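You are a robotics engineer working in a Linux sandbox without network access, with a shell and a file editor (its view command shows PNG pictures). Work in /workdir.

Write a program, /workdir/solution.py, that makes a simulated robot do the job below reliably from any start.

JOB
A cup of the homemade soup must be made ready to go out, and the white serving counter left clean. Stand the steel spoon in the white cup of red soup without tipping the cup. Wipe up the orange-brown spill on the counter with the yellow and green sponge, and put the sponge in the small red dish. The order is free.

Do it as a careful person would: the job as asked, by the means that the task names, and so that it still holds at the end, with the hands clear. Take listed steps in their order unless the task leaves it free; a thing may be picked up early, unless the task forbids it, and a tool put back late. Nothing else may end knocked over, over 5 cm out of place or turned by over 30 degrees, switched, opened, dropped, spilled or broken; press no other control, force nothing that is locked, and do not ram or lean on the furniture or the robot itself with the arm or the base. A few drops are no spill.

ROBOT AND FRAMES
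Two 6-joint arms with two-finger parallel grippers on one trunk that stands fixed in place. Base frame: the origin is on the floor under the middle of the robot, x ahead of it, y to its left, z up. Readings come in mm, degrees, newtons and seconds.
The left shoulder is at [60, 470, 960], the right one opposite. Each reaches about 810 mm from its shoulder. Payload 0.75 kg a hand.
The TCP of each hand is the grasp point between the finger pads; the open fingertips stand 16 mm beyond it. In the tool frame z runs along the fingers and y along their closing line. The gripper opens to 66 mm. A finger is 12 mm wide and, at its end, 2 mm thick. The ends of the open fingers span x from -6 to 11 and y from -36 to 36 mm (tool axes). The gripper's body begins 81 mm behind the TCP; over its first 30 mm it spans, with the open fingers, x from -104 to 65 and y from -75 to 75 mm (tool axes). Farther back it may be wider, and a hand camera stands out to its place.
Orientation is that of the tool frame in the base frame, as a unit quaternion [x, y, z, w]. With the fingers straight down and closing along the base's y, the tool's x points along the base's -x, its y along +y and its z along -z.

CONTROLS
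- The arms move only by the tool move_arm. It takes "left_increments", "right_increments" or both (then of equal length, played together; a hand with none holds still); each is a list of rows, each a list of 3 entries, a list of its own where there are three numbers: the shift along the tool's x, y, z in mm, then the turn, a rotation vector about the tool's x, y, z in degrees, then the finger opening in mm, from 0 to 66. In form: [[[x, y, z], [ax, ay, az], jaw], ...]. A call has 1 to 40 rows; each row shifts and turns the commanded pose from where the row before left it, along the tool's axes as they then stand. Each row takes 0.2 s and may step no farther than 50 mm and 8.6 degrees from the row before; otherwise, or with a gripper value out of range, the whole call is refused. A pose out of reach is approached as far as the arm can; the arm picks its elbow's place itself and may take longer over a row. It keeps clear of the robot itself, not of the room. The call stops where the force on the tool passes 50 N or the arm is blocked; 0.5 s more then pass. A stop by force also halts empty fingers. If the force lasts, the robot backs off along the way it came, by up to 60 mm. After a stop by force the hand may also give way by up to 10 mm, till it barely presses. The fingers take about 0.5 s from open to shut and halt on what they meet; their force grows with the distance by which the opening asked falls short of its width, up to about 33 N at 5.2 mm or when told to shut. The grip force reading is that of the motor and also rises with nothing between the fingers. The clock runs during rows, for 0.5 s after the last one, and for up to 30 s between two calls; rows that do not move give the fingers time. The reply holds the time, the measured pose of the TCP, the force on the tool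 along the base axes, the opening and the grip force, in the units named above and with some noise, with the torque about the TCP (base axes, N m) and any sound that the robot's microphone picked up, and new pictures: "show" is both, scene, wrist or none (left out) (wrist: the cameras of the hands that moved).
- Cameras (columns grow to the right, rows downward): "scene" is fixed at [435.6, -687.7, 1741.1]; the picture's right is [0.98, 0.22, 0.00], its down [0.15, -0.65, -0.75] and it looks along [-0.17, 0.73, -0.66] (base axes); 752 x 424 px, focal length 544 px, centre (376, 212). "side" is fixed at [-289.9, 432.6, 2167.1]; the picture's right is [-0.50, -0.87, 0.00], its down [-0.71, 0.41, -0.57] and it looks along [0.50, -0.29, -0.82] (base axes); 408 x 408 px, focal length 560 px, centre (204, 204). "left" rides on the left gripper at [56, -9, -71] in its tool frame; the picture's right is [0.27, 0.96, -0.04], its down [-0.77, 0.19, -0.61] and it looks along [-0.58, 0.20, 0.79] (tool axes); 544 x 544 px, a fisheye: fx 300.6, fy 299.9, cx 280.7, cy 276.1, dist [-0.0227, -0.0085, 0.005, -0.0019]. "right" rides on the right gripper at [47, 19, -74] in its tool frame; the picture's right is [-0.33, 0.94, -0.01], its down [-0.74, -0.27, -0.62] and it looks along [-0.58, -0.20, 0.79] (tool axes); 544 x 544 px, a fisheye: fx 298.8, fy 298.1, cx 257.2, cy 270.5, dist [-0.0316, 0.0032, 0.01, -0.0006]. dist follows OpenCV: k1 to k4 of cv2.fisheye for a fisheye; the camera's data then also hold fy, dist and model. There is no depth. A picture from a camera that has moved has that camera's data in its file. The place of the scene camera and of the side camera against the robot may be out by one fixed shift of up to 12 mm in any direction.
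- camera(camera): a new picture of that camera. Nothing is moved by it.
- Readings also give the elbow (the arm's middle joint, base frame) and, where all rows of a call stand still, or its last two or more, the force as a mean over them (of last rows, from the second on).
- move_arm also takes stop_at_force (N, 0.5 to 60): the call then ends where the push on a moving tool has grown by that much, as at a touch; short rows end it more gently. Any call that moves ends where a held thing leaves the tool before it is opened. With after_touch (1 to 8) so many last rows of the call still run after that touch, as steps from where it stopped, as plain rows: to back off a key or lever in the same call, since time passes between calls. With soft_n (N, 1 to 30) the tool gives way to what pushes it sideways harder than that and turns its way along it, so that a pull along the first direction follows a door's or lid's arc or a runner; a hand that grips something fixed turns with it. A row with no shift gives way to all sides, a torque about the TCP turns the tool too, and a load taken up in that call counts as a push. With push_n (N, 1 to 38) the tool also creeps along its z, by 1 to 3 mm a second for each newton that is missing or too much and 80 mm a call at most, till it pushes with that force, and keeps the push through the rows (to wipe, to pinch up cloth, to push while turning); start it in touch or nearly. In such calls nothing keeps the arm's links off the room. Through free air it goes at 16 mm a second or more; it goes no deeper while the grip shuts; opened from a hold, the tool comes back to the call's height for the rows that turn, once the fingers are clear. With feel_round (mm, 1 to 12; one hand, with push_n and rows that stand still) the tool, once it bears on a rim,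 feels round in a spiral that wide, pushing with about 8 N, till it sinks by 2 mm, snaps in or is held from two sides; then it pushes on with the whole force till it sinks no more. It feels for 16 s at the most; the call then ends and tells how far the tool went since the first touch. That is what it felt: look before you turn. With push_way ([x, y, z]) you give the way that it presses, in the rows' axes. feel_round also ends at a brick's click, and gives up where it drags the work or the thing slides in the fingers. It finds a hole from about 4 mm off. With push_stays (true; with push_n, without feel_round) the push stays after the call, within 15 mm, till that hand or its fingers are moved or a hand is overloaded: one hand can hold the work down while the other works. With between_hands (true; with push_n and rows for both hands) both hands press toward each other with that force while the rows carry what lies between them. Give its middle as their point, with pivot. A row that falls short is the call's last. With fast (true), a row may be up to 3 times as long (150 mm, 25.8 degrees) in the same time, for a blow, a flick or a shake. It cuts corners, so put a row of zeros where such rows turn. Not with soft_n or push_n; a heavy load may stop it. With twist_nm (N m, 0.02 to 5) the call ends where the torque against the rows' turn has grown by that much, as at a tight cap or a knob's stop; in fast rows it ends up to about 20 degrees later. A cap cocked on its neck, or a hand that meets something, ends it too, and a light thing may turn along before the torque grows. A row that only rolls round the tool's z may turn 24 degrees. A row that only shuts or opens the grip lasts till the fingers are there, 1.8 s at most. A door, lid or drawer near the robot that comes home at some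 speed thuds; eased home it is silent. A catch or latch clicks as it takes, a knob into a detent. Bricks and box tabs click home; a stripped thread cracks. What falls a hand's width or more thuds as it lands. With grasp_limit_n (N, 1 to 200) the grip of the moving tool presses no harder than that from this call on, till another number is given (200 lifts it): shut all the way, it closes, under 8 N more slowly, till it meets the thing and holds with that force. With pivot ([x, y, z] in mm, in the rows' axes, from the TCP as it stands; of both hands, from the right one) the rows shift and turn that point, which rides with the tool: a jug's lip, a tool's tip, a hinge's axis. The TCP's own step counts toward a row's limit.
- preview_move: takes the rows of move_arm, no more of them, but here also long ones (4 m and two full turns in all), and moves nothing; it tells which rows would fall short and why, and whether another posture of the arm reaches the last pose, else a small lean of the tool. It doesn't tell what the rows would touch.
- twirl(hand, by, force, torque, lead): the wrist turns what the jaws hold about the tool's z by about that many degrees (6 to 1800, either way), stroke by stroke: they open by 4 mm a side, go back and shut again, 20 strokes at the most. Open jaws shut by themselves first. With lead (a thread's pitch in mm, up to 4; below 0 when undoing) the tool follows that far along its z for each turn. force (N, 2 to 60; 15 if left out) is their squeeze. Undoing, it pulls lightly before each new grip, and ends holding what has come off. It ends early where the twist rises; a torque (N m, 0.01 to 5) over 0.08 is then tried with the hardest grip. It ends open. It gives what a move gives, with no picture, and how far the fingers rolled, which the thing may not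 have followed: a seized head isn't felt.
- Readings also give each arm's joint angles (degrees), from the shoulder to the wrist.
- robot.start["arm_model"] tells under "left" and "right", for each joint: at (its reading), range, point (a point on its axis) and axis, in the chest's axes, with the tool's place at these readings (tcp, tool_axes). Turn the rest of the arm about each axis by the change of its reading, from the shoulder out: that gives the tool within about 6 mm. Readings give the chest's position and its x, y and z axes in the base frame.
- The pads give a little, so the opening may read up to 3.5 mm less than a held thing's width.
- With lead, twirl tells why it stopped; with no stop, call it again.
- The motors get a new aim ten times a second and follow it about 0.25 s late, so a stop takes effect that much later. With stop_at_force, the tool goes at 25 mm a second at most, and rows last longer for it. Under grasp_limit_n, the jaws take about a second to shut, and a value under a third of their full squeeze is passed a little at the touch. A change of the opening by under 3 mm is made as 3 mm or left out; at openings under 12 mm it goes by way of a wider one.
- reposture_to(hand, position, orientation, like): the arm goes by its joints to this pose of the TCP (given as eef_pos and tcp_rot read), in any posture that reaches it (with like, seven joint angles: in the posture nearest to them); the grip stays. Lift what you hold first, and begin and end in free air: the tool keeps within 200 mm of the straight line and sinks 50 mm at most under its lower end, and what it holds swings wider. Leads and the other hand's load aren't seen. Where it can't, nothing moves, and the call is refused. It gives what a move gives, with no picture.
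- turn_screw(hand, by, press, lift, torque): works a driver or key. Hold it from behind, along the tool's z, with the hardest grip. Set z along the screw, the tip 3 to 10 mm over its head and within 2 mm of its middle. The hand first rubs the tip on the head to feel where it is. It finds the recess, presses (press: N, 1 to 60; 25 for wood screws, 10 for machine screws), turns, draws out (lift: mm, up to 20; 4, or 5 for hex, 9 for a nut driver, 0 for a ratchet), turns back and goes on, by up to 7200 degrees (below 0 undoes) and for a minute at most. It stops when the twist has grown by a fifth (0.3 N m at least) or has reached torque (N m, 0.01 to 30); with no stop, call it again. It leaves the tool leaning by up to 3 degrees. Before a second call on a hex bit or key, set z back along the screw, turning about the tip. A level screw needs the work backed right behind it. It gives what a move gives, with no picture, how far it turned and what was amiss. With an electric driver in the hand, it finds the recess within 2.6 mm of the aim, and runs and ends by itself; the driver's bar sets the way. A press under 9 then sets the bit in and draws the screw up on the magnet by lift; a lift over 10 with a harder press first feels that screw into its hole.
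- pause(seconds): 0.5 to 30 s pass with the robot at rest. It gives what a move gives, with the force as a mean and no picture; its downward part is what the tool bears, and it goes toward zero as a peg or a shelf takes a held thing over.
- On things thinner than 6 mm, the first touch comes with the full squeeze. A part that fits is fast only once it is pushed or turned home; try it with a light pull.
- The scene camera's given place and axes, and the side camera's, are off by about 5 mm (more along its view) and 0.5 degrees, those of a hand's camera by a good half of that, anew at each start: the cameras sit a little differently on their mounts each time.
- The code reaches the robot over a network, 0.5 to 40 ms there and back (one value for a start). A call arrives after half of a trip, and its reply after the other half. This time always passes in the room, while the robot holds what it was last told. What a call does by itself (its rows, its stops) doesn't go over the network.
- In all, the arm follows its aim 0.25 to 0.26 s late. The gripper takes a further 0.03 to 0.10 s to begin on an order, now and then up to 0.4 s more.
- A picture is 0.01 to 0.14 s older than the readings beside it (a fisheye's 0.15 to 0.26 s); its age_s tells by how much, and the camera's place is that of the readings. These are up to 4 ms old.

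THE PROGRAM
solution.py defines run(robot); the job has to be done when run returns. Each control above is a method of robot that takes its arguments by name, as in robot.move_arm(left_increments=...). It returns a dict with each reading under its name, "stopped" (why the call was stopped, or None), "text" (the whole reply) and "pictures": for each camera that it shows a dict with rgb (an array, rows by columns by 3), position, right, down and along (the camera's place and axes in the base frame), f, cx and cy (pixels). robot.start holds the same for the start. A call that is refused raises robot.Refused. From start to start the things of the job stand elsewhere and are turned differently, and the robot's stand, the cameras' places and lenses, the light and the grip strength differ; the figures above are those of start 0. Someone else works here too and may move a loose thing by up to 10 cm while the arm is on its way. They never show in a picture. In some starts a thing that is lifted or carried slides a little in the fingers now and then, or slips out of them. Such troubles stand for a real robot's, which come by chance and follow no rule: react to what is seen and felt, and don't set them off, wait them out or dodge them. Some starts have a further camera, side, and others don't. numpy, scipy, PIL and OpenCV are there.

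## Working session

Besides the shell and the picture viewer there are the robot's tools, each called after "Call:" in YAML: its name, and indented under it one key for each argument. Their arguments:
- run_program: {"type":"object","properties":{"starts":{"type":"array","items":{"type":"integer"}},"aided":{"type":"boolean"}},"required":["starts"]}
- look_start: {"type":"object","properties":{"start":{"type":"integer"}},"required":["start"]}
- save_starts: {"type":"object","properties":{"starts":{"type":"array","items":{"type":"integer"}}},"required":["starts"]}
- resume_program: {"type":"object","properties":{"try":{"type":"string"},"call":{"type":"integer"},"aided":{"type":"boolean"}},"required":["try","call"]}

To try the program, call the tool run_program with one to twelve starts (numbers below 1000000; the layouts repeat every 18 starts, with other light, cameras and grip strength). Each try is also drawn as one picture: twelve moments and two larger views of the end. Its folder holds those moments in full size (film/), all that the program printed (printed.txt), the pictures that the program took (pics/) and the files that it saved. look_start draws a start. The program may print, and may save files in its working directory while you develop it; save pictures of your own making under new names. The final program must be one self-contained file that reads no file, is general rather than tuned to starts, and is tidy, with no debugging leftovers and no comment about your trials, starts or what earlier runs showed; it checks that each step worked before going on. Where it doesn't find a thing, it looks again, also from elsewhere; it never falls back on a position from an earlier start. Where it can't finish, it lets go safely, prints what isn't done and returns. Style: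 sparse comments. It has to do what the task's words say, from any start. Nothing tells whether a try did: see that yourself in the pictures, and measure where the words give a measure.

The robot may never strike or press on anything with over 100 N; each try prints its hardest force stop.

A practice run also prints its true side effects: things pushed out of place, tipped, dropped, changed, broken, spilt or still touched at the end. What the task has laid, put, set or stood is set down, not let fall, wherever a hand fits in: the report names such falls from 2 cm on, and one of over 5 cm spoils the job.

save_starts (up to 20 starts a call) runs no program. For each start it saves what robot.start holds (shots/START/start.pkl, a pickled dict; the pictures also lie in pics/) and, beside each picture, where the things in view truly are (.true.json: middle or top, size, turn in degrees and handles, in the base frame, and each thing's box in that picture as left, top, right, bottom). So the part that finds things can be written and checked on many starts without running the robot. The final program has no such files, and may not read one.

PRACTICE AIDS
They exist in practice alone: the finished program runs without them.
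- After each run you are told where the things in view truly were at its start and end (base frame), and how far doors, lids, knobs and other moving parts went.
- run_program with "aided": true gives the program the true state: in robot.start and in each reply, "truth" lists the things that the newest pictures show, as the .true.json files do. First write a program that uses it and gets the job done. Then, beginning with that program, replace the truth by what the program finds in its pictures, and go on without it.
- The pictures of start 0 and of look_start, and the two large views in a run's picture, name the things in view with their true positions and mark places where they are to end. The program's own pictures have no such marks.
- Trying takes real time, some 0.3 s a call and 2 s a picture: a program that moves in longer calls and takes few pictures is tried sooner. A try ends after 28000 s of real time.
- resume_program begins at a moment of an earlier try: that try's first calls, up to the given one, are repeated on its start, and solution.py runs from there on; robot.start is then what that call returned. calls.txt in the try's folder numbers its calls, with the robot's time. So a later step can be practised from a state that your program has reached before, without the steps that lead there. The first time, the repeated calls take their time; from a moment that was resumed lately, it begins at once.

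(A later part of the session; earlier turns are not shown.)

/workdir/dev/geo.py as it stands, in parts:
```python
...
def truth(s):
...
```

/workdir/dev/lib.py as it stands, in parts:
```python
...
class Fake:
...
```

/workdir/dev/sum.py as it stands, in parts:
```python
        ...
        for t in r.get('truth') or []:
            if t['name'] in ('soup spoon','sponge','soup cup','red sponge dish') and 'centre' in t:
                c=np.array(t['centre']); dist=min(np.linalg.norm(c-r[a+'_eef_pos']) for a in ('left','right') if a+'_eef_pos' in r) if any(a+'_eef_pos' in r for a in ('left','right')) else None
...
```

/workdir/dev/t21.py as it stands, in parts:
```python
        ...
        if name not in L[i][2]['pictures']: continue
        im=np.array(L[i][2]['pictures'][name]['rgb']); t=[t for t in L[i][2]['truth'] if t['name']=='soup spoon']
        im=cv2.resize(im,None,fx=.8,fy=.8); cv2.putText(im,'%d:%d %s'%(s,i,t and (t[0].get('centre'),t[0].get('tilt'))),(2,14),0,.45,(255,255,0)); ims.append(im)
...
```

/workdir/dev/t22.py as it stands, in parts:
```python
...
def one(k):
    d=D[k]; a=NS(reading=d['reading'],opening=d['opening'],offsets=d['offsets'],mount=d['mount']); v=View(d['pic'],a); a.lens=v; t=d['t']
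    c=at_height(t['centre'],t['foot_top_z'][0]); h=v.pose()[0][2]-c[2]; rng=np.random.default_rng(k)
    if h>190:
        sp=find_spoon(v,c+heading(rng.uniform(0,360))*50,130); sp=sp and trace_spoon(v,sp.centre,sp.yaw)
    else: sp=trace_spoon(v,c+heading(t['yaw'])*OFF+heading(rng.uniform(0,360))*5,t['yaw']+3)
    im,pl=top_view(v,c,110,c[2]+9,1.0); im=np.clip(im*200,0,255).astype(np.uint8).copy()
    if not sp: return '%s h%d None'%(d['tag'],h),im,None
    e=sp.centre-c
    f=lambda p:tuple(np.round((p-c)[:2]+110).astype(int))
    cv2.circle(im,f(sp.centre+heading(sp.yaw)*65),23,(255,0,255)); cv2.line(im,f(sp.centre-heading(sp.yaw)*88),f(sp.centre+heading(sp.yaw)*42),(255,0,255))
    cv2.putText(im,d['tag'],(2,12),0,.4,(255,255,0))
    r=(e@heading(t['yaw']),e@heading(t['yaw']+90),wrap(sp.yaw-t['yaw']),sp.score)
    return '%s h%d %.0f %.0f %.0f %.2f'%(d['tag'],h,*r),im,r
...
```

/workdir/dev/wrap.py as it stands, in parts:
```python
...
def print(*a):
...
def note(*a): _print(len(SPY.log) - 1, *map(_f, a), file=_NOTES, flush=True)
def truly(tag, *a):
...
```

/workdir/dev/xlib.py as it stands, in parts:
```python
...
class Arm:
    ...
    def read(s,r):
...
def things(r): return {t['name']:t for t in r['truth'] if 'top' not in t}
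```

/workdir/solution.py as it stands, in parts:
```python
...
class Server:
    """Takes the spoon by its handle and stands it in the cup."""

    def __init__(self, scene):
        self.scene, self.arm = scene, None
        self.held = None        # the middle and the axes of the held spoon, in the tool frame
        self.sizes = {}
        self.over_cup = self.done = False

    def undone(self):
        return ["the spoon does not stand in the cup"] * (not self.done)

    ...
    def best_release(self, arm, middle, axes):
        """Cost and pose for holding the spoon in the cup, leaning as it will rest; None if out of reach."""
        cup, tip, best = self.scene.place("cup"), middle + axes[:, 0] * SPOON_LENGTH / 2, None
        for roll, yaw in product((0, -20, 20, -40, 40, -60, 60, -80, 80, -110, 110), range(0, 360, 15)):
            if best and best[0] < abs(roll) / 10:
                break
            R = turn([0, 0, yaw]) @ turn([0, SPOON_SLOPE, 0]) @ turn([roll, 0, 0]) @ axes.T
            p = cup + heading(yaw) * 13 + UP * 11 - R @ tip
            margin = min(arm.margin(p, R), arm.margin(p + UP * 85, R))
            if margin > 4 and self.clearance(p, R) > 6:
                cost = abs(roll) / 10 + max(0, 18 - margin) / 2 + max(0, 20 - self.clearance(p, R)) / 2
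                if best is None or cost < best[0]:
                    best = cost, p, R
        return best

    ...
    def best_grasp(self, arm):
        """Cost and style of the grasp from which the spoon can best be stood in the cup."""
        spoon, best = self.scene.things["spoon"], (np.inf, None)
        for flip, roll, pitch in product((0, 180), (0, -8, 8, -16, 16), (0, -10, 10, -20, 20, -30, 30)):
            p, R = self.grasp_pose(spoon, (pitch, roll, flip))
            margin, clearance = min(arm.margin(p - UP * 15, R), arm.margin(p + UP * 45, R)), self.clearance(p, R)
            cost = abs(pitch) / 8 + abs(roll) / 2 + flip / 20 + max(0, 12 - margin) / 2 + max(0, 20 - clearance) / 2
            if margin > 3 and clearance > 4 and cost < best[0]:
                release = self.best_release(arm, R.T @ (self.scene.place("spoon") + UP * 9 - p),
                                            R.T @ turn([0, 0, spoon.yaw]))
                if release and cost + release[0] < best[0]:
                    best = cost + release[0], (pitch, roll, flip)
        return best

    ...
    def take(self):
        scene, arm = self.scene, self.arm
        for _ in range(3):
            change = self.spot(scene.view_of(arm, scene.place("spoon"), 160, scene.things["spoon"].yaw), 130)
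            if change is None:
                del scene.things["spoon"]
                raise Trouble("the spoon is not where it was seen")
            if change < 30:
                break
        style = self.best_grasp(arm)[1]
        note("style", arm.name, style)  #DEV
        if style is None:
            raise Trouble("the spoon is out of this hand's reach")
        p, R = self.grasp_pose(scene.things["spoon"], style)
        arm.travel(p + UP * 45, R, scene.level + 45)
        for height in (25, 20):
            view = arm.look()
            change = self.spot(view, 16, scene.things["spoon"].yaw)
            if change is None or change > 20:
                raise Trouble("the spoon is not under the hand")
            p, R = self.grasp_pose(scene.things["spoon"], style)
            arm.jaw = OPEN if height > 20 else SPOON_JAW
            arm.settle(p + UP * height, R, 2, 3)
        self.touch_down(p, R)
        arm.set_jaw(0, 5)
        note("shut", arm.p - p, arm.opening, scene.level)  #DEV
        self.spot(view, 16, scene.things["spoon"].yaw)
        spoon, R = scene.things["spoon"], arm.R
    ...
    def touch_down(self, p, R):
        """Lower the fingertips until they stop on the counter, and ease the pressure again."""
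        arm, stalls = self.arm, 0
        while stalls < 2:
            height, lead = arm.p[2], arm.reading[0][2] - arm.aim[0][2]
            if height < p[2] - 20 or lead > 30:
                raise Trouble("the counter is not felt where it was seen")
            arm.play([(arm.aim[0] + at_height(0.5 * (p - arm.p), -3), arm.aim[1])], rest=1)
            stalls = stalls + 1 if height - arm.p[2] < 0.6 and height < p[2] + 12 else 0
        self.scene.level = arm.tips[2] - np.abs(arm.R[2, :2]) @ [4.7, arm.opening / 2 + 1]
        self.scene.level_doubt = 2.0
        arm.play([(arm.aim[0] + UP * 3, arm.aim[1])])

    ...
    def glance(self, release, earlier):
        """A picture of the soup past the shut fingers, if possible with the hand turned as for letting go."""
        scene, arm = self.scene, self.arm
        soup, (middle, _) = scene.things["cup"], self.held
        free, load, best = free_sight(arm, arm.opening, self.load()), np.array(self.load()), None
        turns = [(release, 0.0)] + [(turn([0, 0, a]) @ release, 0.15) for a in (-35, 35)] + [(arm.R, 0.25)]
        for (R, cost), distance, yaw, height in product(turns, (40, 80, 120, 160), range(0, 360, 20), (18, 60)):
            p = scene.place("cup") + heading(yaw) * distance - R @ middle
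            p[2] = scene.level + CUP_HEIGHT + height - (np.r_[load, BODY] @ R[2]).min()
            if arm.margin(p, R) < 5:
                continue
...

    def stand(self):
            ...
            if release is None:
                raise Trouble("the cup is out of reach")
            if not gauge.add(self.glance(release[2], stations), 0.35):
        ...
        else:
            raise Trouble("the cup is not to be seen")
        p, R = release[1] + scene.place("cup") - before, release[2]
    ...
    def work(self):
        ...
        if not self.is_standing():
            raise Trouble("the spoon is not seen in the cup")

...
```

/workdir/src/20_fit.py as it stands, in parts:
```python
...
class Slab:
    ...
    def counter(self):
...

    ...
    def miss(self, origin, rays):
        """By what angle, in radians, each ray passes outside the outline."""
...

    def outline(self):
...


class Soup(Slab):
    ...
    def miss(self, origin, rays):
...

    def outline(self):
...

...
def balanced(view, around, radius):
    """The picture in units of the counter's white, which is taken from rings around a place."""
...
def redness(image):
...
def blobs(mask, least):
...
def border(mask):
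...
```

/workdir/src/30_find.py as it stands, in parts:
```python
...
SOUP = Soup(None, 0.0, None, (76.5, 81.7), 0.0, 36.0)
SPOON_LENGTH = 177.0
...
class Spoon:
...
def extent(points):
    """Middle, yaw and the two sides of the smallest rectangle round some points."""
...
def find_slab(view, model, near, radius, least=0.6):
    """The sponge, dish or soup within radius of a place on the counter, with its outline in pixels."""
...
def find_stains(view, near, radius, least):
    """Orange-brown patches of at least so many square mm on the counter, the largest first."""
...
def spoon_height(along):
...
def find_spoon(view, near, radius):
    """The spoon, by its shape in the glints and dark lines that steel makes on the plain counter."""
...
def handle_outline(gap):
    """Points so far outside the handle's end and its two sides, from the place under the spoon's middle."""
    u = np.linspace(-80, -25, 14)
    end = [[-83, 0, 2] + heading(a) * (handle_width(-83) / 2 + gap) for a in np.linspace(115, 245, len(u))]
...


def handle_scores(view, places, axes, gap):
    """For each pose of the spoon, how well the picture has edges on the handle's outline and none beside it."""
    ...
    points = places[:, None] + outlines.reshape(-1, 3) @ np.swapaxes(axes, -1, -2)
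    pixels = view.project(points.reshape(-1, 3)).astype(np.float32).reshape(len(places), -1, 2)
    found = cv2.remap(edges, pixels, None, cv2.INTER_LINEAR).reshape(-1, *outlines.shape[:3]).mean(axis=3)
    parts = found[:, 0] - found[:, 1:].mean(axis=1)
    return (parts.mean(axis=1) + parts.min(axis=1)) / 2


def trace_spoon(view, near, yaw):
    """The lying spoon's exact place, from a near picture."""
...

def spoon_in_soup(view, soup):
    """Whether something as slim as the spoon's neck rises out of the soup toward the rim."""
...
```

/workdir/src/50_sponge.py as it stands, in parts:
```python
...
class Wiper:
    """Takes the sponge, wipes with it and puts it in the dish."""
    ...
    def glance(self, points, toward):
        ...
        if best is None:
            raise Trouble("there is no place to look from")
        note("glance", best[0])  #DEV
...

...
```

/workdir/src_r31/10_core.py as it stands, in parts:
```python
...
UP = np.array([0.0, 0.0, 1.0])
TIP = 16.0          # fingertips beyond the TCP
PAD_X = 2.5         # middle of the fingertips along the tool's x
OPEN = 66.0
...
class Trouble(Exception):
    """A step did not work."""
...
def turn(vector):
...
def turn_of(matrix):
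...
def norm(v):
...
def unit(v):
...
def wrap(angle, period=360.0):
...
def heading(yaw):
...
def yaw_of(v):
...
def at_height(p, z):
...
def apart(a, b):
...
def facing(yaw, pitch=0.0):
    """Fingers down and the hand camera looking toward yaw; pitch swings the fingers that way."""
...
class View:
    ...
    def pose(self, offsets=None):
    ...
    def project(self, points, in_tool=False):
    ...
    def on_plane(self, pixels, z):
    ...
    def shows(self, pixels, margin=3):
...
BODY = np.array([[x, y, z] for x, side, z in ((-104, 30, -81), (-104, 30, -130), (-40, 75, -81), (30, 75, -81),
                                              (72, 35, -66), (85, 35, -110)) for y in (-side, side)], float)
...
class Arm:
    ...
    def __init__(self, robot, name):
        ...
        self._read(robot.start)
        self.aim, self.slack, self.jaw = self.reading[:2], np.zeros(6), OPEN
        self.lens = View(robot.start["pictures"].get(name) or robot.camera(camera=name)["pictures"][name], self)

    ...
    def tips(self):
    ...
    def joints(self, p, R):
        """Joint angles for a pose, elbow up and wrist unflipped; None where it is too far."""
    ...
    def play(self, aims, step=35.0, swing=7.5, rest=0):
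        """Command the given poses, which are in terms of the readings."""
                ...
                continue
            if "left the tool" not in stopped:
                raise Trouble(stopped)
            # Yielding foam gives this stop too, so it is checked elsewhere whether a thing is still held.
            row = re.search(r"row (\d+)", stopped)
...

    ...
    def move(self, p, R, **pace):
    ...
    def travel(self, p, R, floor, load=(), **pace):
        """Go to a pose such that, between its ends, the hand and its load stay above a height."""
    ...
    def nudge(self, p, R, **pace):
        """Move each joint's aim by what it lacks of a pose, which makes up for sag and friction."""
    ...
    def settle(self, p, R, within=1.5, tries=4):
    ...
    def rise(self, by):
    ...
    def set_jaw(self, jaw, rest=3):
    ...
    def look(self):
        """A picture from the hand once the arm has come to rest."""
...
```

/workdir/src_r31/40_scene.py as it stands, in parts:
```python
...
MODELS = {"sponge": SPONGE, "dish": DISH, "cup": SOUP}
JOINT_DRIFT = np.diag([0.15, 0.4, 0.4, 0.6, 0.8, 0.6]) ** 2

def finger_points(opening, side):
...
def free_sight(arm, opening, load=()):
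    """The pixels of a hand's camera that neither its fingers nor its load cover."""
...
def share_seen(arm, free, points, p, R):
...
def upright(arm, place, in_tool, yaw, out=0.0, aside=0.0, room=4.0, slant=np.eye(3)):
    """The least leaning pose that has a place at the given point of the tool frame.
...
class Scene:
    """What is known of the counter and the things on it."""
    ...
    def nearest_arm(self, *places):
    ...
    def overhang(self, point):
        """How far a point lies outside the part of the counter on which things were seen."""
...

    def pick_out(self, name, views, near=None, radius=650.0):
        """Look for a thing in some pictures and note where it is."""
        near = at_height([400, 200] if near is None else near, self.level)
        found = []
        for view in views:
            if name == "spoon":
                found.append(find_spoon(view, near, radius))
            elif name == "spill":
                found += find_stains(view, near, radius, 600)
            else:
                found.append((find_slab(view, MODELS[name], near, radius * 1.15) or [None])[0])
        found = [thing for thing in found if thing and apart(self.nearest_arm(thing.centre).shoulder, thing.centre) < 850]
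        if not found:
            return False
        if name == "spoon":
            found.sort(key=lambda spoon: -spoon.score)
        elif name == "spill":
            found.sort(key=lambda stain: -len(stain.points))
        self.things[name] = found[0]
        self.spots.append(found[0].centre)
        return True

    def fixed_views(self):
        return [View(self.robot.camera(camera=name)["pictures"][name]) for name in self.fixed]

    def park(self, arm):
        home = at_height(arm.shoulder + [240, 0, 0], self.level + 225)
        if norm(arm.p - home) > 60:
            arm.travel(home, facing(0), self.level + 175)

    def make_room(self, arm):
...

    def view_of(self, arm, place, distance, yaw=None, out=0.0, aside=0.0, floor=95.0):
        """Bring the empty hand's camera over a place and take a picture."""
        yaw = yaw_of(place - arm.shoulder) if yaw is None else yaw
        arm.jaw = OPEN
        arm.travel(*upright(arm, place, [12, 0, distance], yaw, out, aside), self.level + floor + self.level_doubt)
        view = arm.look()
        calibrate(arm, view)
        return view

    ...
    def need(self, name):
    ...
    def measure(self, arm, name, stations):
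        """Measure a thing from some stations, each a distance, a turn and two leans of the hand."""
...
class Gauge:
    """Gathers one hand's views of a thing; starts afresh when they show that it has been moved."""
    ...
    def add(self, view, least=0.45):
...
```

```bash
cd /workdir && python3 - <<'E'
p='src/30_find.py'; s=open(p).read()
s=s.replace("u = np.linspace(-80, -25, 14)","u = np.linspace(-80, -30, 14)")
old=s[s.index("    pixels = view.project(points.reshape(-1, 3)).astype(np.float32).reshape(len(places)"):s.index("    return (parts.mean(axis=1) + parts.min(axis=1)) / 2")]
new='''    pixels, shape = view.project(points.reshape(-1, 3)).astype(np.float32), (len(places), *outlines.shape[:3])
    found = cv2.remap(edges, pixels.reshape(len(places), -1, 2), None, cv2.INTER_LINEAR).reshape(shape)
    in_picture = view.shows(pixels, 6).reshape(shape).all(axis=1)
    parts = np.where(in_picture, found[:, 0] - found[:, 1:].mean(axis=1), 0.25).mean(axis=2)
'''
s=s.replace(old,new)
a=s.index("def spoon_in_soup")
s=s[:a]+'''def soup_maps(view, soup):
    """For each pixel, how far outside the expected soup it lies, how purely red and how light it is."""
    image = balanced(view, at_height(soup.centre, soup.counter), 130)
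    light = image.max(axis=2)
    origin, axes = view.pose()
    rays = view.rays(np.argwhere(np.ones(light.shape))[:, ::-1]) @ axes.T
    outside = (soup.miss(origin, rays) * norm(soup.centre - origin)).reshape(light.shape)
    return outside, redness(image) / np.maximum(light, 0.05), light


def spoon_in_soup(view, soup):
    """Whether something as slim as the spoon's neck rises out of the soup toward the rim."""
    outside, purity, _ = soup_maps(view, soup)
    inside = outside < -2.5
    if not inside.any() or np.median(purity[inside]) < 0.33:
        return False
    for mask in blobs(ndimage.binary_closing(inside & (purity < 0.7 * np.median(purity[inside])), iterations=2), 12):
        length, width = extent(view.on_plane(border(mask), soup.centre[2]))[2]
        note("neck", length, width)  #DEV
        if length > 14 and 2 < width < 22 and (ndimage.binary_dilation(mask, iterations=3) & ~inside).any():
            return True
    return False
'''
open(p,'w').write(s)

p='src/40_scene.py'; s=open(p).read()
old=s[s.index("    def pick_out"):s.index("    def fixed_views")]
new='''    def pick_out(self, name, views, near=None, radius=650.0):
        """Look for a thing in some pictures and note where it is."""
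        if near is None:
            near = np.mean(self.spots, axis=0) if self.spots else [400, 200]
        near, found = at_height(near, self.level), []
        for view in views:
            if name == "spoon":
                found.append(find_spoon(view, near, radius))
            elif name == "spill":
                found += find_stains(view, near, radius, 600)
            else:
                found.append((find_slab(view, MODELS[name], near, radius * 1.15) or [None])[0])
        found = [thing for thing in found if thing and self.plausible(thing.centre)]
        if not found:
            return False
        if name == "spoon":
            found.sort(key=lambda spoon: self.overhang(spoon.centre) / 2500 - spoon.score)
        else:
            if name == "spill":
                found.sort(key=lambda stain: -len(stain.points))
            self.spots.append(found[0].centre)
        self.things[name] = found[0]
        return True

    def plausible(self, place):
        return apart(self.nearest_arm(place).shoulder, place) < 850 and (len(self.spots) < 4 or self.overhang(place) < 400)

'''
s=s.replace(old,new)
old=s[s.index("    def view_of"):s.index("        view = arm.look()\n        calibrate")]
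new='''    def view_of(self, arm, place, distance, yaw=None, out=0.0, aside=0.0, floor=95.0):
        """Bring the empty hand's camera over a place and take a picture."""
        yaw = yaw_of(place - arm.shoulder) if yaw is None else yaw
        p, R = upright(arm, place, [12, 0, distance], yaw, out, aside)
        arm.jaw = OPEN
        arm.travel(p, R, self.level + self.level_doubt + (floor if apart(arm.p, p) < 300 else CLEAR_HEIGHT))
'''
s=s.replace(old,new).replace("self.level + 175)","self.level + CLEAR_HEIGHT)").replace("JOINT_DRIFT = np.diag","CLEAR_HEIGHT = 175.0    # over all that stands on the counter\nJOINT_DRIFT = np.diag")
open(p,'w').write(s)
E
cat > src/60_spoon.py <<'E'


# ---------------------------------------------------------------- the spoon

SPOON_JAW = 34.0
SPOON_SLOPE = 51.0      # a little steeper than it comes to rest in the cup
CUP_RADIUS, CUP_HEIGHT = 48.0, 71.0
OVER_CUP = 85.0         # from the pose for letting go up to where the bowl clears the rim
STAND_BACK = 35.0       # toward the handle's end, which brings that into the picture


@dataclass
class Hold:
    """How the fingers hold the spoon."""
    along: float        # the pinch, from the spoon's middle toward its bowl
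    droop: float        # of the bowl, from the tool's -x toward its z
    depth: float = 7.0  # the pinch on the tool's z

    @property
    def axes(self):
        return turn([0, self.droop - 180, 0])

    def in_tool(self, points):
        pinched = [self.along, 0, spoon_height(self.along)]
        return (np.array(points) - pinched) @ self.axes.T + [PAD_X, 0, self.depth]

    def load(self):
        return self.in_tool([[x, y, z] for x, side in ((-90, 7), (0, 4), (45, 24), (92, 24)) for y in (-side, side)
                             for z in (0, 18)])


class Server:
    """Takes the spoon by its handle and stands it in the cup."""

    def __init__(self, scene):
        self.scene, self.arm = scene, None
        self.held = self.rest = self.cup_size = self.posture = None
        self.askew = self.over_cup = self.done = False

    def undone(self):
        return ["the spoon does not stand in the cup"] * (not self.done)

    def clearance(self, p, R, load=()):
        """The least distance of the hand and its load from the cup, and of the hand's body from the counter."""
        fingers = np.r_[finger_points(SPOON_JAW, -1), finger_points(SPOON_JAW, 1)]
        corners = np.array([*BODY, *(BODY[:-2] + BODY[2:]) / 2, *fingers, *load])
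        points = p + corners @ R.T - self.scene.place("cup")
        from_cup = np.maximum(np.hypot(points[:, 0], points[:, 1]) - CUP_RADIUS, points[:, 2] - CUP_HEIGHT)
        return min(from_cup.min(), points[corners[:, 2] < -20, 2].min())

    def best_release(self, arm, hold):
        """Cost and pose for holding the spoon in the cup, leaning as it will rest; None if out of reach."""
        soup, best = self.scene.things["cup"], None
        scale = soup.scale if self.cup_size is not None else 1.0
        tip = hold.in_tool([SPOON_LENGTH * (scale - 0.5), 0, 9])
        for roll, yaw in product((0, -20, 20, -40, 40, -60, 60, -80, 80), range(0, 360, 15)):
            if best and best[0] < abs(roll) / 10:
                break
            R = turn([0, 0, yaw]) @ turn([0, SPOON_SLOPE, 0]) @ turn([roll, 0, 0]) @ hold.axes.T
            p = soup.centre + heading(yaw) * 14 + UP * (12 - SOUP.height * scale) - R @ tip
            margin = min(arm.margin(p, R), arm.margin(p + UP * OVER_CUP, R))
            if margin > 4 and self.clearance(p, R) > 6:
                cost = abs(roll) / 10 + max(0, 18 - margin) / 2 + max(0, 16 - self.clearance(p, R)) / 2
                if self.posture is not None and arm is self.arm:
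                    cost += norm(turn_of(R @ self.posture.T)) / 15
                if best is None or cost < best[0]:
                    best = cost, p, R
        return best

    def release_pose(self, hold):
        release = self.best_release(self.arm, hold)
        if release is None:
            raise Trouble("the cup is out of reach")
        note("release", release[0], self.arm.joints(*release[1:]))  #DEV
        self.posture = release[2]
        return release[1:]

    def grasp_pose(self, style):
        spoon, (along, pitch, roll) = self.scene.things["spoon"], style
        R = turn(heading(spoon.yaw) * roll) @ facing(spoon.yaw, pitch)
        return self.scene.place("spoon") + heading(spoon.yaw) * along + UP * 9 - R @ [PAD_X, 0, 8], R

    def best_grasp(self, arm):
        """Cost and style of the grasp from which the spoon can best be stood in the cup."""
        back, best = -heading(self.scene.things["spoon"].yaw) * STAND_BACK, (np.inf, None)
        for along, roll, pitch in product((-20, -35, -50), (0, -8, 8, -16, 16), (0, -10, 10, -20, 20, -30, 30)):
            p, R = self.grasp_pose((along, pitch, roll))
            margin = min(arm.margin(p + shift, R) for shift in (-UP * 15, UP * 30, back + UP * 45))
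            clearance = min(self.clearance(p, R), self.clearance(p + back + UP * 25, R))
            cost = (abs(along + 20) / 5 + abs(pitch) / 8 + abs(roll) / 2
                    + max(0, 12 - margin) / 2 + max(0, 20 - clearance) / 2)
            if margin > 3 and clearance > 3 and cost < best[0]:
                release = self.best_release(arm, Hold(along, pitch))
                if release and cost + release[0] < best[0]:
                    best = cost + release[0], (along, pitch, roll)
        return best

    def prepare(self):
        """Choose a hand and measure the cup with it, last of all in the posture for letting go."""
        scene = self.scene
        scene.need("cup"), scene.need("spoon")
        grasps = {arm: self.best_grasp(arm) for arm in scene.arms}
        arm = min(scene.arms, key=lambda arm: (grasps[arm][0], apart(arm.shoulder, scene.place("spoon"))))
        scene.make_room(arm)
        if arm is self.arm and self.cup_size is not None:
            gauge = Gauge(scene, arm, "cup", self.cup_size)
        else:
            self.arm, self.cup_size, self.posture = arm, None, None
            scene.level_doubt = max(scene.level_doubt, 6.0)
            gauge = scene.measure(arm, "cup", [(160, 0, 10, 0), (130, 40, 25, -15), (130, -30, 15, 22)])
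            self.cup_size = scene.things["cup"].size
        hold = Hold(*(grasps[arm][1] or (-20, 0))[:2])
        for height in (OVER_CUP, 45, 45, 45):
            before, (p, R) = scene.place("cup"), self.release_pose(hold)
            arm.jaw = OPEN
            arm.travel(p + UP * height, R, scene.level + 105)
            if not gauge.add(arm.look()):
                break
            if height < OVER_CUP and apart(before, scene.place("cup")) < 6:
                self.cup_size = scene.things["cup"].size
                return
        self.cup_size = None
        raise Trouble("the cup is not where it was seen")

    def spot(self):
        """Find the spoon from two heights; what is not on the counter shows at two places."""
        scene = self.scene
        for distance in (200, 135, 170, 135):
            before, place = scene.things["spoon"], scene.place("spoon")
            view = scene.view_of(self.arm, place - heading(before.yaw) * STAND_BACK, distance, before.yaw)
            spoon = find_spoon(view, place, 130)
            note("spoon", spoon)  #DEV
            if not spoon:
                break
            scene.things["spoon"] = spoon
            if distance < 200 and apart(before.centre, spoon.centre) + abs(wrap(before.yaw - spoon.yaw)) < 35:
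                return
        del scene.things["spoon"]
        raise Trouble("the spoon is not where it was seen")

    def take(self):
        scene, arm = self.scene, self.arm
        self.spot()
        style = self.best_grasp(arm)[1]
        note("style", arm.name, style)  #DEV
        if style is None:
            raise Trouble("the spoon is out of this hand's reach")
        arm.jaw = SPOON_JAW
        for height in (45, 25, 25, 25):
            before, (p, R) = scene.things["spoon"], self.grasp_pose(style)
            p = p - heading(before.yaw) * STAND_BACK + UP * height
            if height > 25:
                arm.travel(p, R, scene.level + 85)
            arm.settle(p, R, 3, 2)
            spoon = trace_spoon(arm.look(), scene.place("spoon"), before.yaw)
            note("spoon", spoon)  #DEV
            if not spoon:
                raise Trouble("the spoon is not under the hand")
            scene.things["spoon"] = spoon
            if height == 25 and apart(before.centre, spoon.centre) < 7:
                break
        else:
            raise Trouble("the spoon does not stay in its place")
        self.over_cup = False
        scene.spots.append(spoon.centre)
        p, R = self.grasp_pose(style)
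        arm.settle(p + UP * 18, R, 2, 3)
        self.touch_down(p, R)
        arm.set_jaw(0, 5)
        note("shut", arm.p - p, arm.opening, scene.level)  #DEV
        depth = (scene.level + spoon_height(style[0]) - arm.tips[2]) / arm.R[2, 2] + TIP
        self.held, self.rest = Hold(*style[:2], np.clip(depth, 5, 13)), (arm.p, arm.R)
        if arm.opening < 5:
            self.held = None
            raise Trouble("the fingers have not caught the handle by its edges")
        arm.rise(30)
        self.regard(arm.look())
        self.draw_in()

    def touch_down(self, p, R):
        """Lower the fingertips until they stop on the counter, and ease the pressure again."""
        arm, stalls = self.arm, 0
        while stalls < 2:
            height, lead = arm.p[2], arm.reading[0][2] - arm.aim[0][2]
            if height < p[2] - 20 or lead > 30:
                raise Trouble("the counter is not felt where it was seen")
            arm.play([(arm.aim[0] + at_height(0.5 * (p - arm.p), -3), arm.aim[1])], rest=1)
            stalls = stalls + 1 if height - arm.p[2] < 0.6 and height < p[2] + 12 else 0
        self.scene.level = arm.tips[2] - np.abs(arm.R[2, :2]) @ [4.7, arm.opening / 2 + 1]
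        self.scene.level_doubt = 2.0
        arm.play([(arm.aim[0] + UP * 3, arm.aim[1])])

    def draw_in(self):
        """Carry the spoon toward the cup, away from the counter's edge, before it is lifted high."""
        arm, (p, R) = self.arm, self.rest
        way = unit(self.scene.place("cup") - self.scene.place("spoon"))
        for _ in range(8):
            further = p + way * 10 + UP * 25
            if self.clearance(further, R, self.held.load()) < 35 or arm.margin(further, R) < 6:
                break
            p = p + way * 10
        self.rest = p, R
        arm.nudge(p + UP * 28, R, step=20)

    def regard(self, view):
        """Check that the spoon is held, and see how far it has swung or slid in the fingers."""
        arm, held = self.arm, self.held
        if arm.opening < 1.2:
            self.held = None
            raise Trouble("the spoon has slipped out")
        changes = np.array(list(product(range(-16, 17), range(-2, 61, 2))))
        holds = [replace(held, along=held.along + slid, droop=held.droop + swung) for slid, swung in changes]
        scores = handle_scores(view, arm.p + np.array([hold.in_tool([0, 0, 0]) for hold in holds]) @ arm.R.T,
                               arm.R @ np.array([hold.axes for hold in holds]), 1.6)
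        best = np.argmax(scores - np.minimum(np.abs(changes) @ [0.003, 0.008], 0.12))
        note("hold", arm.opening, arm.grip, scores[best], holds[best].along, holds[best].droop)  #DEV
        if scores[best] < 0.3 or not 4.5 < arm.opening < 14:
            self.askew = True
            raise Trouble("the spoon sits askew in the fingers")
        self.held = holds[best]

    def lay_down(self):
        """Put the spoon back on the counter. Drawn backward as it sinks, it comes level however it hangs."""
        scene, arm, (p, R) = self.scene, self.arm, self.rest
        spoon, floor = scene.things["spoon"], scene.level + CUP_HEIGHT + 15
        if apart(arm.p, p) > 15:
            hanging = replace(self.held, droop=self.held.droop + 45).load()
            arm.travel(p + heading(spoon.yaw) * 50 + UP * 115, R, floor, [*self.held.load(), *hanging], step=25, swing=6)
            arm.move(p + heading(spoon.yaw) * 10 + UP * 70, R, step=10)
        arm.settle(p + UP * 2, R, 2, 3)
        spoon.centre = at_height(p, scene.level) - heading(spoon.yaw) * self.held.along
        self.held, self.askew = None, False
        arm.set_jaw(SPOON_JAW, 4)
        arm.rise(90)

    def glance(self, release, earlier):
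        """A picture of the soup past the shut fingers, if possible with the hand turned as for letting go."""
        scene, arm = self.scene, self.arm
        soup, load, middle = scene.things["cup"], self.held.load(), self.held.in_tool([0, 0, 9])
        free, best = free_sight(arm, arm.opening, load), None
        turns = [(release, 0.0)] + [(turn([0, 0, a]) @ release, 0.15) for a in (-35, 35)] + [(self.rest[1], 0.25)]
        for (R, cost), distance, yaw, height in product(turns, (40, 80, 120, 160), range(0, 360, 20), (25, 60)):
            p = scene.place("cup") + heading(yaw) * distance - R @ middle
            p[2] = scene.level + CUP_HEIGHT + height - (np.r_[load, BODY] @ R[2]).min()
            if arm.margin(p, R) < 5:
                continue
            sight = p + R @ arm.lens.place - soup.centre
            merit = (share_seen(arm, free, soup.outline(), p, R) - cost - norm(sight) / 1500
                     - 3 * max(0.0, 0.75 - unit(sight)[2]) - max(0.0, scene.overhang(p + R @ middle) - 25) / 120
                     - sum(max(0.0, 1 - norm(p - other) / 60) * 0.3 for other in earlier))
            if best is None or merit > best[0]:
                best = merit, p, R
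        if best is None:
            raise Trouble("there is no place to look from")
        note("glance", best[0], best[1] - soup.centre)  #DEV
        earlier.append(best[1])
        arm.travel(best[1], best[2], scene.level + CUP_HEIGHT + 22, load, step=25, swing=6)
        view = arm.look()
        self.regard(view)
        return view

    def find_cup(self, release):
        """Measure the cup anew with the spoon in the hand; tells how far it is from where it was."""
        scene, stations = self.scene, []
        gauge, first = Gauge(scene, self.arm, "cup", self.cup_size), scene.place("cup")
        for _ in range(6):
            before = scene.place("cup")
            if not gauge.add(self.glance(release, stations), 0.35):
                scene.pick_out("cup", scene.fixed_views())
            elif len(gauge.sightings) >= 2 and apart(before, scene.place("cup")) < 8:
                return apart(first, scene.place("cup"))
        raise Trouble("the cup is not to be seen")

    def soup_below(self, view):
        """Whether the soup shows between the fingers, round the spoon's bowl, just where it is expected."""
        outside, purity, _ = soup_maps(view, self.scene.things["cup"])
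        soup = ndimage.binary_opening((purity > 0.48) & (outside < 70), iterations=2)
        right, wrong = np.sum(soup & (outside < 4)), np.sum(soup & (outside > 8))
        note("below", right, wrong)  #DEV
        return right > 150 and wrong < 0.1 * right

    def stand(self):
        scene, arm, trusted = self.scene, self.arm, False
        for _ in range(5):
            before, (p, R) = self.held, self.release_pose(self.held)
            self.over_cup = True
            arm.travel(p + UP * OVER_CUP, R, scene.level + CUP_HEIGHT + 22, self.held.load(), step=25, swing=6)
            arm.settle(p + UP * OVER_CUP, R, 3, 2)
            view = arm.look()
            self.regard(view)
            if not (self.soup_below(view) or trusted):
                trusted = self.find_cup(R) < 10
            elif self.held.droop - before.droop < 12:
                break
        else:
            raise Trouble("the spoon does not come to hang over the soup")
        p, R = self.release_pose(self.held)
        arm.settle(p + UP * 72, R, 3, 2)
        for height in (45, 20, 8):
            arm.nudge(p + UP * height, R, step=8)
        arm.settle(p, R, 3, 2)
        truly("down", arm.p + arm.R @ self.held.in_tool([0, 0, 9]) - scene.place("cup"), np.degrees(np.arccos((arm.R @ self.held.axes)[2, 2])))  #DEV
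        arm.set_jaw(18, 3)
        arm.set_jaw(SPOON_JAW, 3)
        self.held = None
        arm.play([(arm.aim[0] - R[:, 2] * 55 + UP * 10, arm.aim[1])], step=8)
        truly("away")  #DEV
        arm.rise(60)

    def is_standing(self):
        scene, arm = self.scene, self.arm
        for swing, out in ((0, 0), (60, 10), (-60, 20)):
            gauge, place = Gauge(scene, arm, "cup", self.cup_size), scene.things["cup"].centre
            view = scene.view_of(arm, place, 185, yaw_of(place - arm.shoulder) + swing, out, floor=CLEAR_HEIGHT)
            self.done = gauge.add(view) and spoon_in_soup(view, scene.things["cup"])
            if self.done:
                return True
        scene.things.pop("spoon", None)
        return False

    def work(self):
        if self.held and self.askew:
            self.lay_down()
        elif not self.held and self.over_cup and self.is_standing():
            return
        if not self.held:
            self.prepare()
            self.take()
        self.stand()
        if not self.is_standing():
            raise Trouble("the spoon is not seen in the cup")

    def back_off(self):
        if not self.held:
            self.arm.set_jaw(max(self.arm.jaw, SPOON_JAW))
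        if not self.askew:
            self.arm.rise(np.clip(self.scene.level + 200 - self.arm.p[2], 0, 90))

    def let_go(self):
        if self.held:
            self.lay_down()
E
cat > src/70_run.py <<'E'


# ---------------------------------------------------------------- the job

def run(robot):
    def attempt(step, *arguments):
        try:
            step(*arguments)
        except (Trouble, robot.Refused) as trouble:
            print("Trouble:", trouble)
            return False
        return True

    def carry_out(job):
        for _ in range(10):
            if attempt(job.work):
                return
            if job.arm:
                attempt(job.back_off)
                if job.arm.knocks > 2:
                    break
        if job.arm:
            job.arm.knocks = 0
            if not attempt(job.let_go):
                attempt(job.arm.set_jaw, OPEN)
                attempt(job.arm.rise, 60)

    scene = Scene(robot)
    jobs = Wiper(scene), Server(scene)
    for job in jobs:
        carry_out(job)
    for arm in scene.arms:
        attempt(scene.park, arm)
    undone = [part for job in jobs for part in job.undone()]
    print("Not done: " + "; ".join(undone) if undone else "The job is done.")
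E
python3 - <<'E'
p='/workdir/src/10_core.py'; s=open(p).read()
s=s.replace('''            if "left the tool" not in stopped:
                raise''','''            if "left the tool" not in stopped:
                self.knocks += "force" in stopped
                raise''').replace("self.aim, self.slack, self.jaw = self.reading[:2], np.zeros(6), OPEN","self.aim, self.slack, self.jaw, self.knocks = self.reading[:2], np.zeros(6), OPEN, 0")
open(p,'w').write(s)
E
./build.sh; cd dev; cat > t28.py <<'E'
from lib import *
import time
from multiprocessing import Pool
cv2.setNumThreads(1)
def one(s):
    d=load(s); T={**truth(s%18),**truth(s)}; t=time.time()
    for n in ('left','right'):
        if n not in d['pictures']: d['pictures'][n]=load(0)['pictures'][n]
    sc=Scene(Fake(d)); o=[]
    for k,n in (('sponge','sponge'),('dish','red sponge dish'),('cup','soup cup'),('spoon','soup spoon')):
        x=sc.things.get(k); o.append('-' if x is None else '?' if n not in T else '%d'%apart(x.centre,T[n]['centre']))
    sp=sc.things.get('spoon')
    if sp and 'soup spoon' in T: o.append('y%d s%.2f'%(wrap(sp.yaw-T['soup spoon']['yaw']),sp.score))
    o.append('spill' if 'spill' in sc.things else 'NOSPILL')
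    t0=time.time()-t
    if 'soup spoon' in T and 'soup cup' in T:
        sc.level=T['soup spoon']['foot_top_z'][0]; sc.things['spoon']=Spoon(np.array(T['soup spoon']['centre']),T['soup spoon']['yaw'],1)
        sc.things['cup']=replace(SOUP,centre=at_height(T['soup cup']['centre'],sc.level+36),size=np.array(SOUP.usual))
        v=Server(sc); o.append('oh%d cup%d'%(sc.overhang(T['soup spoon']['centre']),apart(T['soup spoon']['centre'],T['soup cup']['centre']))); o+=['%.1f %s'%v.best_grasp(a) for a in sc.arms]
    return '%2d '%s+' '.join(o)+' %.1fs %.1fs'%(t0,time.time()-t-t0)
print('\n'.join(Pool(2).map(one,range(36))))
E
python3 t28.py
```

```text
 0 12 13 7 3 y1 s0.72 spill oh173 cup184 inf None 0.0 (-20, 0, 0) 5.4s 0.0s
 1 18 20 24 3 y4 s0.63 spill oh145 cup140 8.8 (-20, 20, 0) 0.0 (-20, 0, 0) 5.3s 0.1s
 2 11 9 7 2 y4 s0.60 spill oh112 cup128 13.7 (-35, 20, 0) 0.0 (-20, 0, 0) 4.9s 0.2s
 3 22 25 53 37 y0 s0.66 spill oh92 cup118 0.7 (-20, 0, 0) inf None 5.7s 0.0s
 4 8 ? 1 13 y1 s0.57 spill oh115 cup133 0.1 (-20, 0, 0) inf None 5.3s 0.0s
 5 36 38 13 22 y0 s0.72 spill oh50 cup157 6.0 (-20, 0, 0) 9.2 (-20, -10, 16) 5.4s 0.2s
 6 31 33 11 37 y-1 s0.69 spill oh81 cup158 inf None 1.2 (-20, -10, 0) 5.4s 0.1s
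 7 17 12 24 23 y-1 s0.69 spill oh162 cup159 14.9 (-20, 30, 8) 1.2 (-20, -10, 0) 4.9s 0.1s
 8 4 5 21 - spill oh261 cup280 17.9 (-50, 30, 0) 1.2 (-20, -10, 0) 5.8s 0.1s
 9 25 28 40 18 y0 s0.59 spill oh200 cup246 inf None 6.3 (-20, 0, 0) 5.0s 0.4s
10 33 31 33 39 y0 s0.73 spill oh212 cup235 inf None 2.5 (-20, -20, 0) 5.1s 0.1s
11 19 20 5 10 y3 s0.74 spill oh127 cup153 inf None 0.0 (-20, 0, 0) 5.8s 0.0s
12 14 14 3 11 y-3 s0.69 spill oh80 cup134 inf None 5.2 (-20, -10, 8) 5.5s 0.0s
13 4 3 34 11 y0 s0.60 spill oh121 cup170 27.4 (-35, 10, 16) 2.0 (-20, -10, 0) 5.0s 0.3s
14 16 15 11 15 y1 s0.56 spill oh144 cup189 inf None 0.0 (-20, 0, 0) 4.9s 0.0s
15 24 17 ? 30 y0 s0.62 spill 5.2s 0.0s
16 14 13 31 15 y3 s0.60 spill oh205 cup228 inf None 2.5 (-20, -20, 0) 5.7s 0.1s
17 20 23 ? 15 y0 s0.58 spill 5.5s 0.0s
18 5 3 15 6 y1 s0.69 spill oh187 cup184 inf None 0.0 (-20, 0, 0) 4.9s 0.0s
19 26 32 24 5 y4 s0.56 spill oh128 cup140 8.8 (-20, 20, 0) 0.0 (-20, 0, 0) 5.2s 0.1s
20 17 11 6 30 y4 s0.66 spill oh116 cup128 13.9 (-35, 20, 0) 0.0 (-20, 0, 0) 5.3s 0.2s
21 18 18 46 27 y0 s0.44 spill oh71 cup118 0.7 (-20, 0, 0) inf None 5.4s 0.0s
22 5 ? 13 8 y1 s0.54 spill oh117 cup133 0.1 (-20, 0, 0) inf None 5.2s 0.0s
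23 44 47 21 33 y0 s0.74 spill oh56 cup157 6.0 (-20, 0, 0) 9.2 (-20, -10, 16) 4.6s 0.1s
24 32 33 15 26 y4 s0.69 spill oh65 cup158 inf None 1.2 (-20, -10, 0) 5.4s 0.1s
25 32 35 14 19 y-1 s0.74 spill oh154 cup159 14.9 (-20, 30, 8) 1.2 (-20, -10, 0) 5.3s 0.1s
26 15 13 39 18 y1 s0.52 spill oh260 cup280 18.0 (-50, 30, 0) 1.2 (-20, -10, 0) 5.4s 0.1s
27 32 39 43 18 y0 s0.39 spill oh195 cup246 inf None 6.3 (-20, 0, 0) 5.3s 0.4s
28 40 46 23 18 y0 s0.65 spill oh209 cup235 inf None 2.5 (-20, -20, 0) 4.4s 0.1s
29 18 16 5 11 y3 s0.63 spill oh129 cup153 inf None 0.0 (-20, 0, 0) 5.2s 0.0s
30 23 26 18 8 y2 s0.65 spill oh90 cup134 inf None 5.2 (-20, -10, 8) 5.3s 0.0s
31 14 15 23 15 y0 s0.65 spill oh141 cup170 27.5 (-35, 10, 16) 2.0 (-20, -10, 0) 4.7s 0.2s
32 8 7 12 13 y1 s0.58 spill oh153 cup189 inf None 0.0 (-20, 0, 0) 4.6s 0.0s
33 63 74 ? 42 y0 s0.60 spill 4.7s 0.0s
34 15 15 19 5 y3 s0.66 spill oh230 cup228 inf None 2.5 (-20, -20, 0) 4.7s 0.1s
35 17 12 ? 19 y0 s0.77 spill 5.3s 0.0s
```

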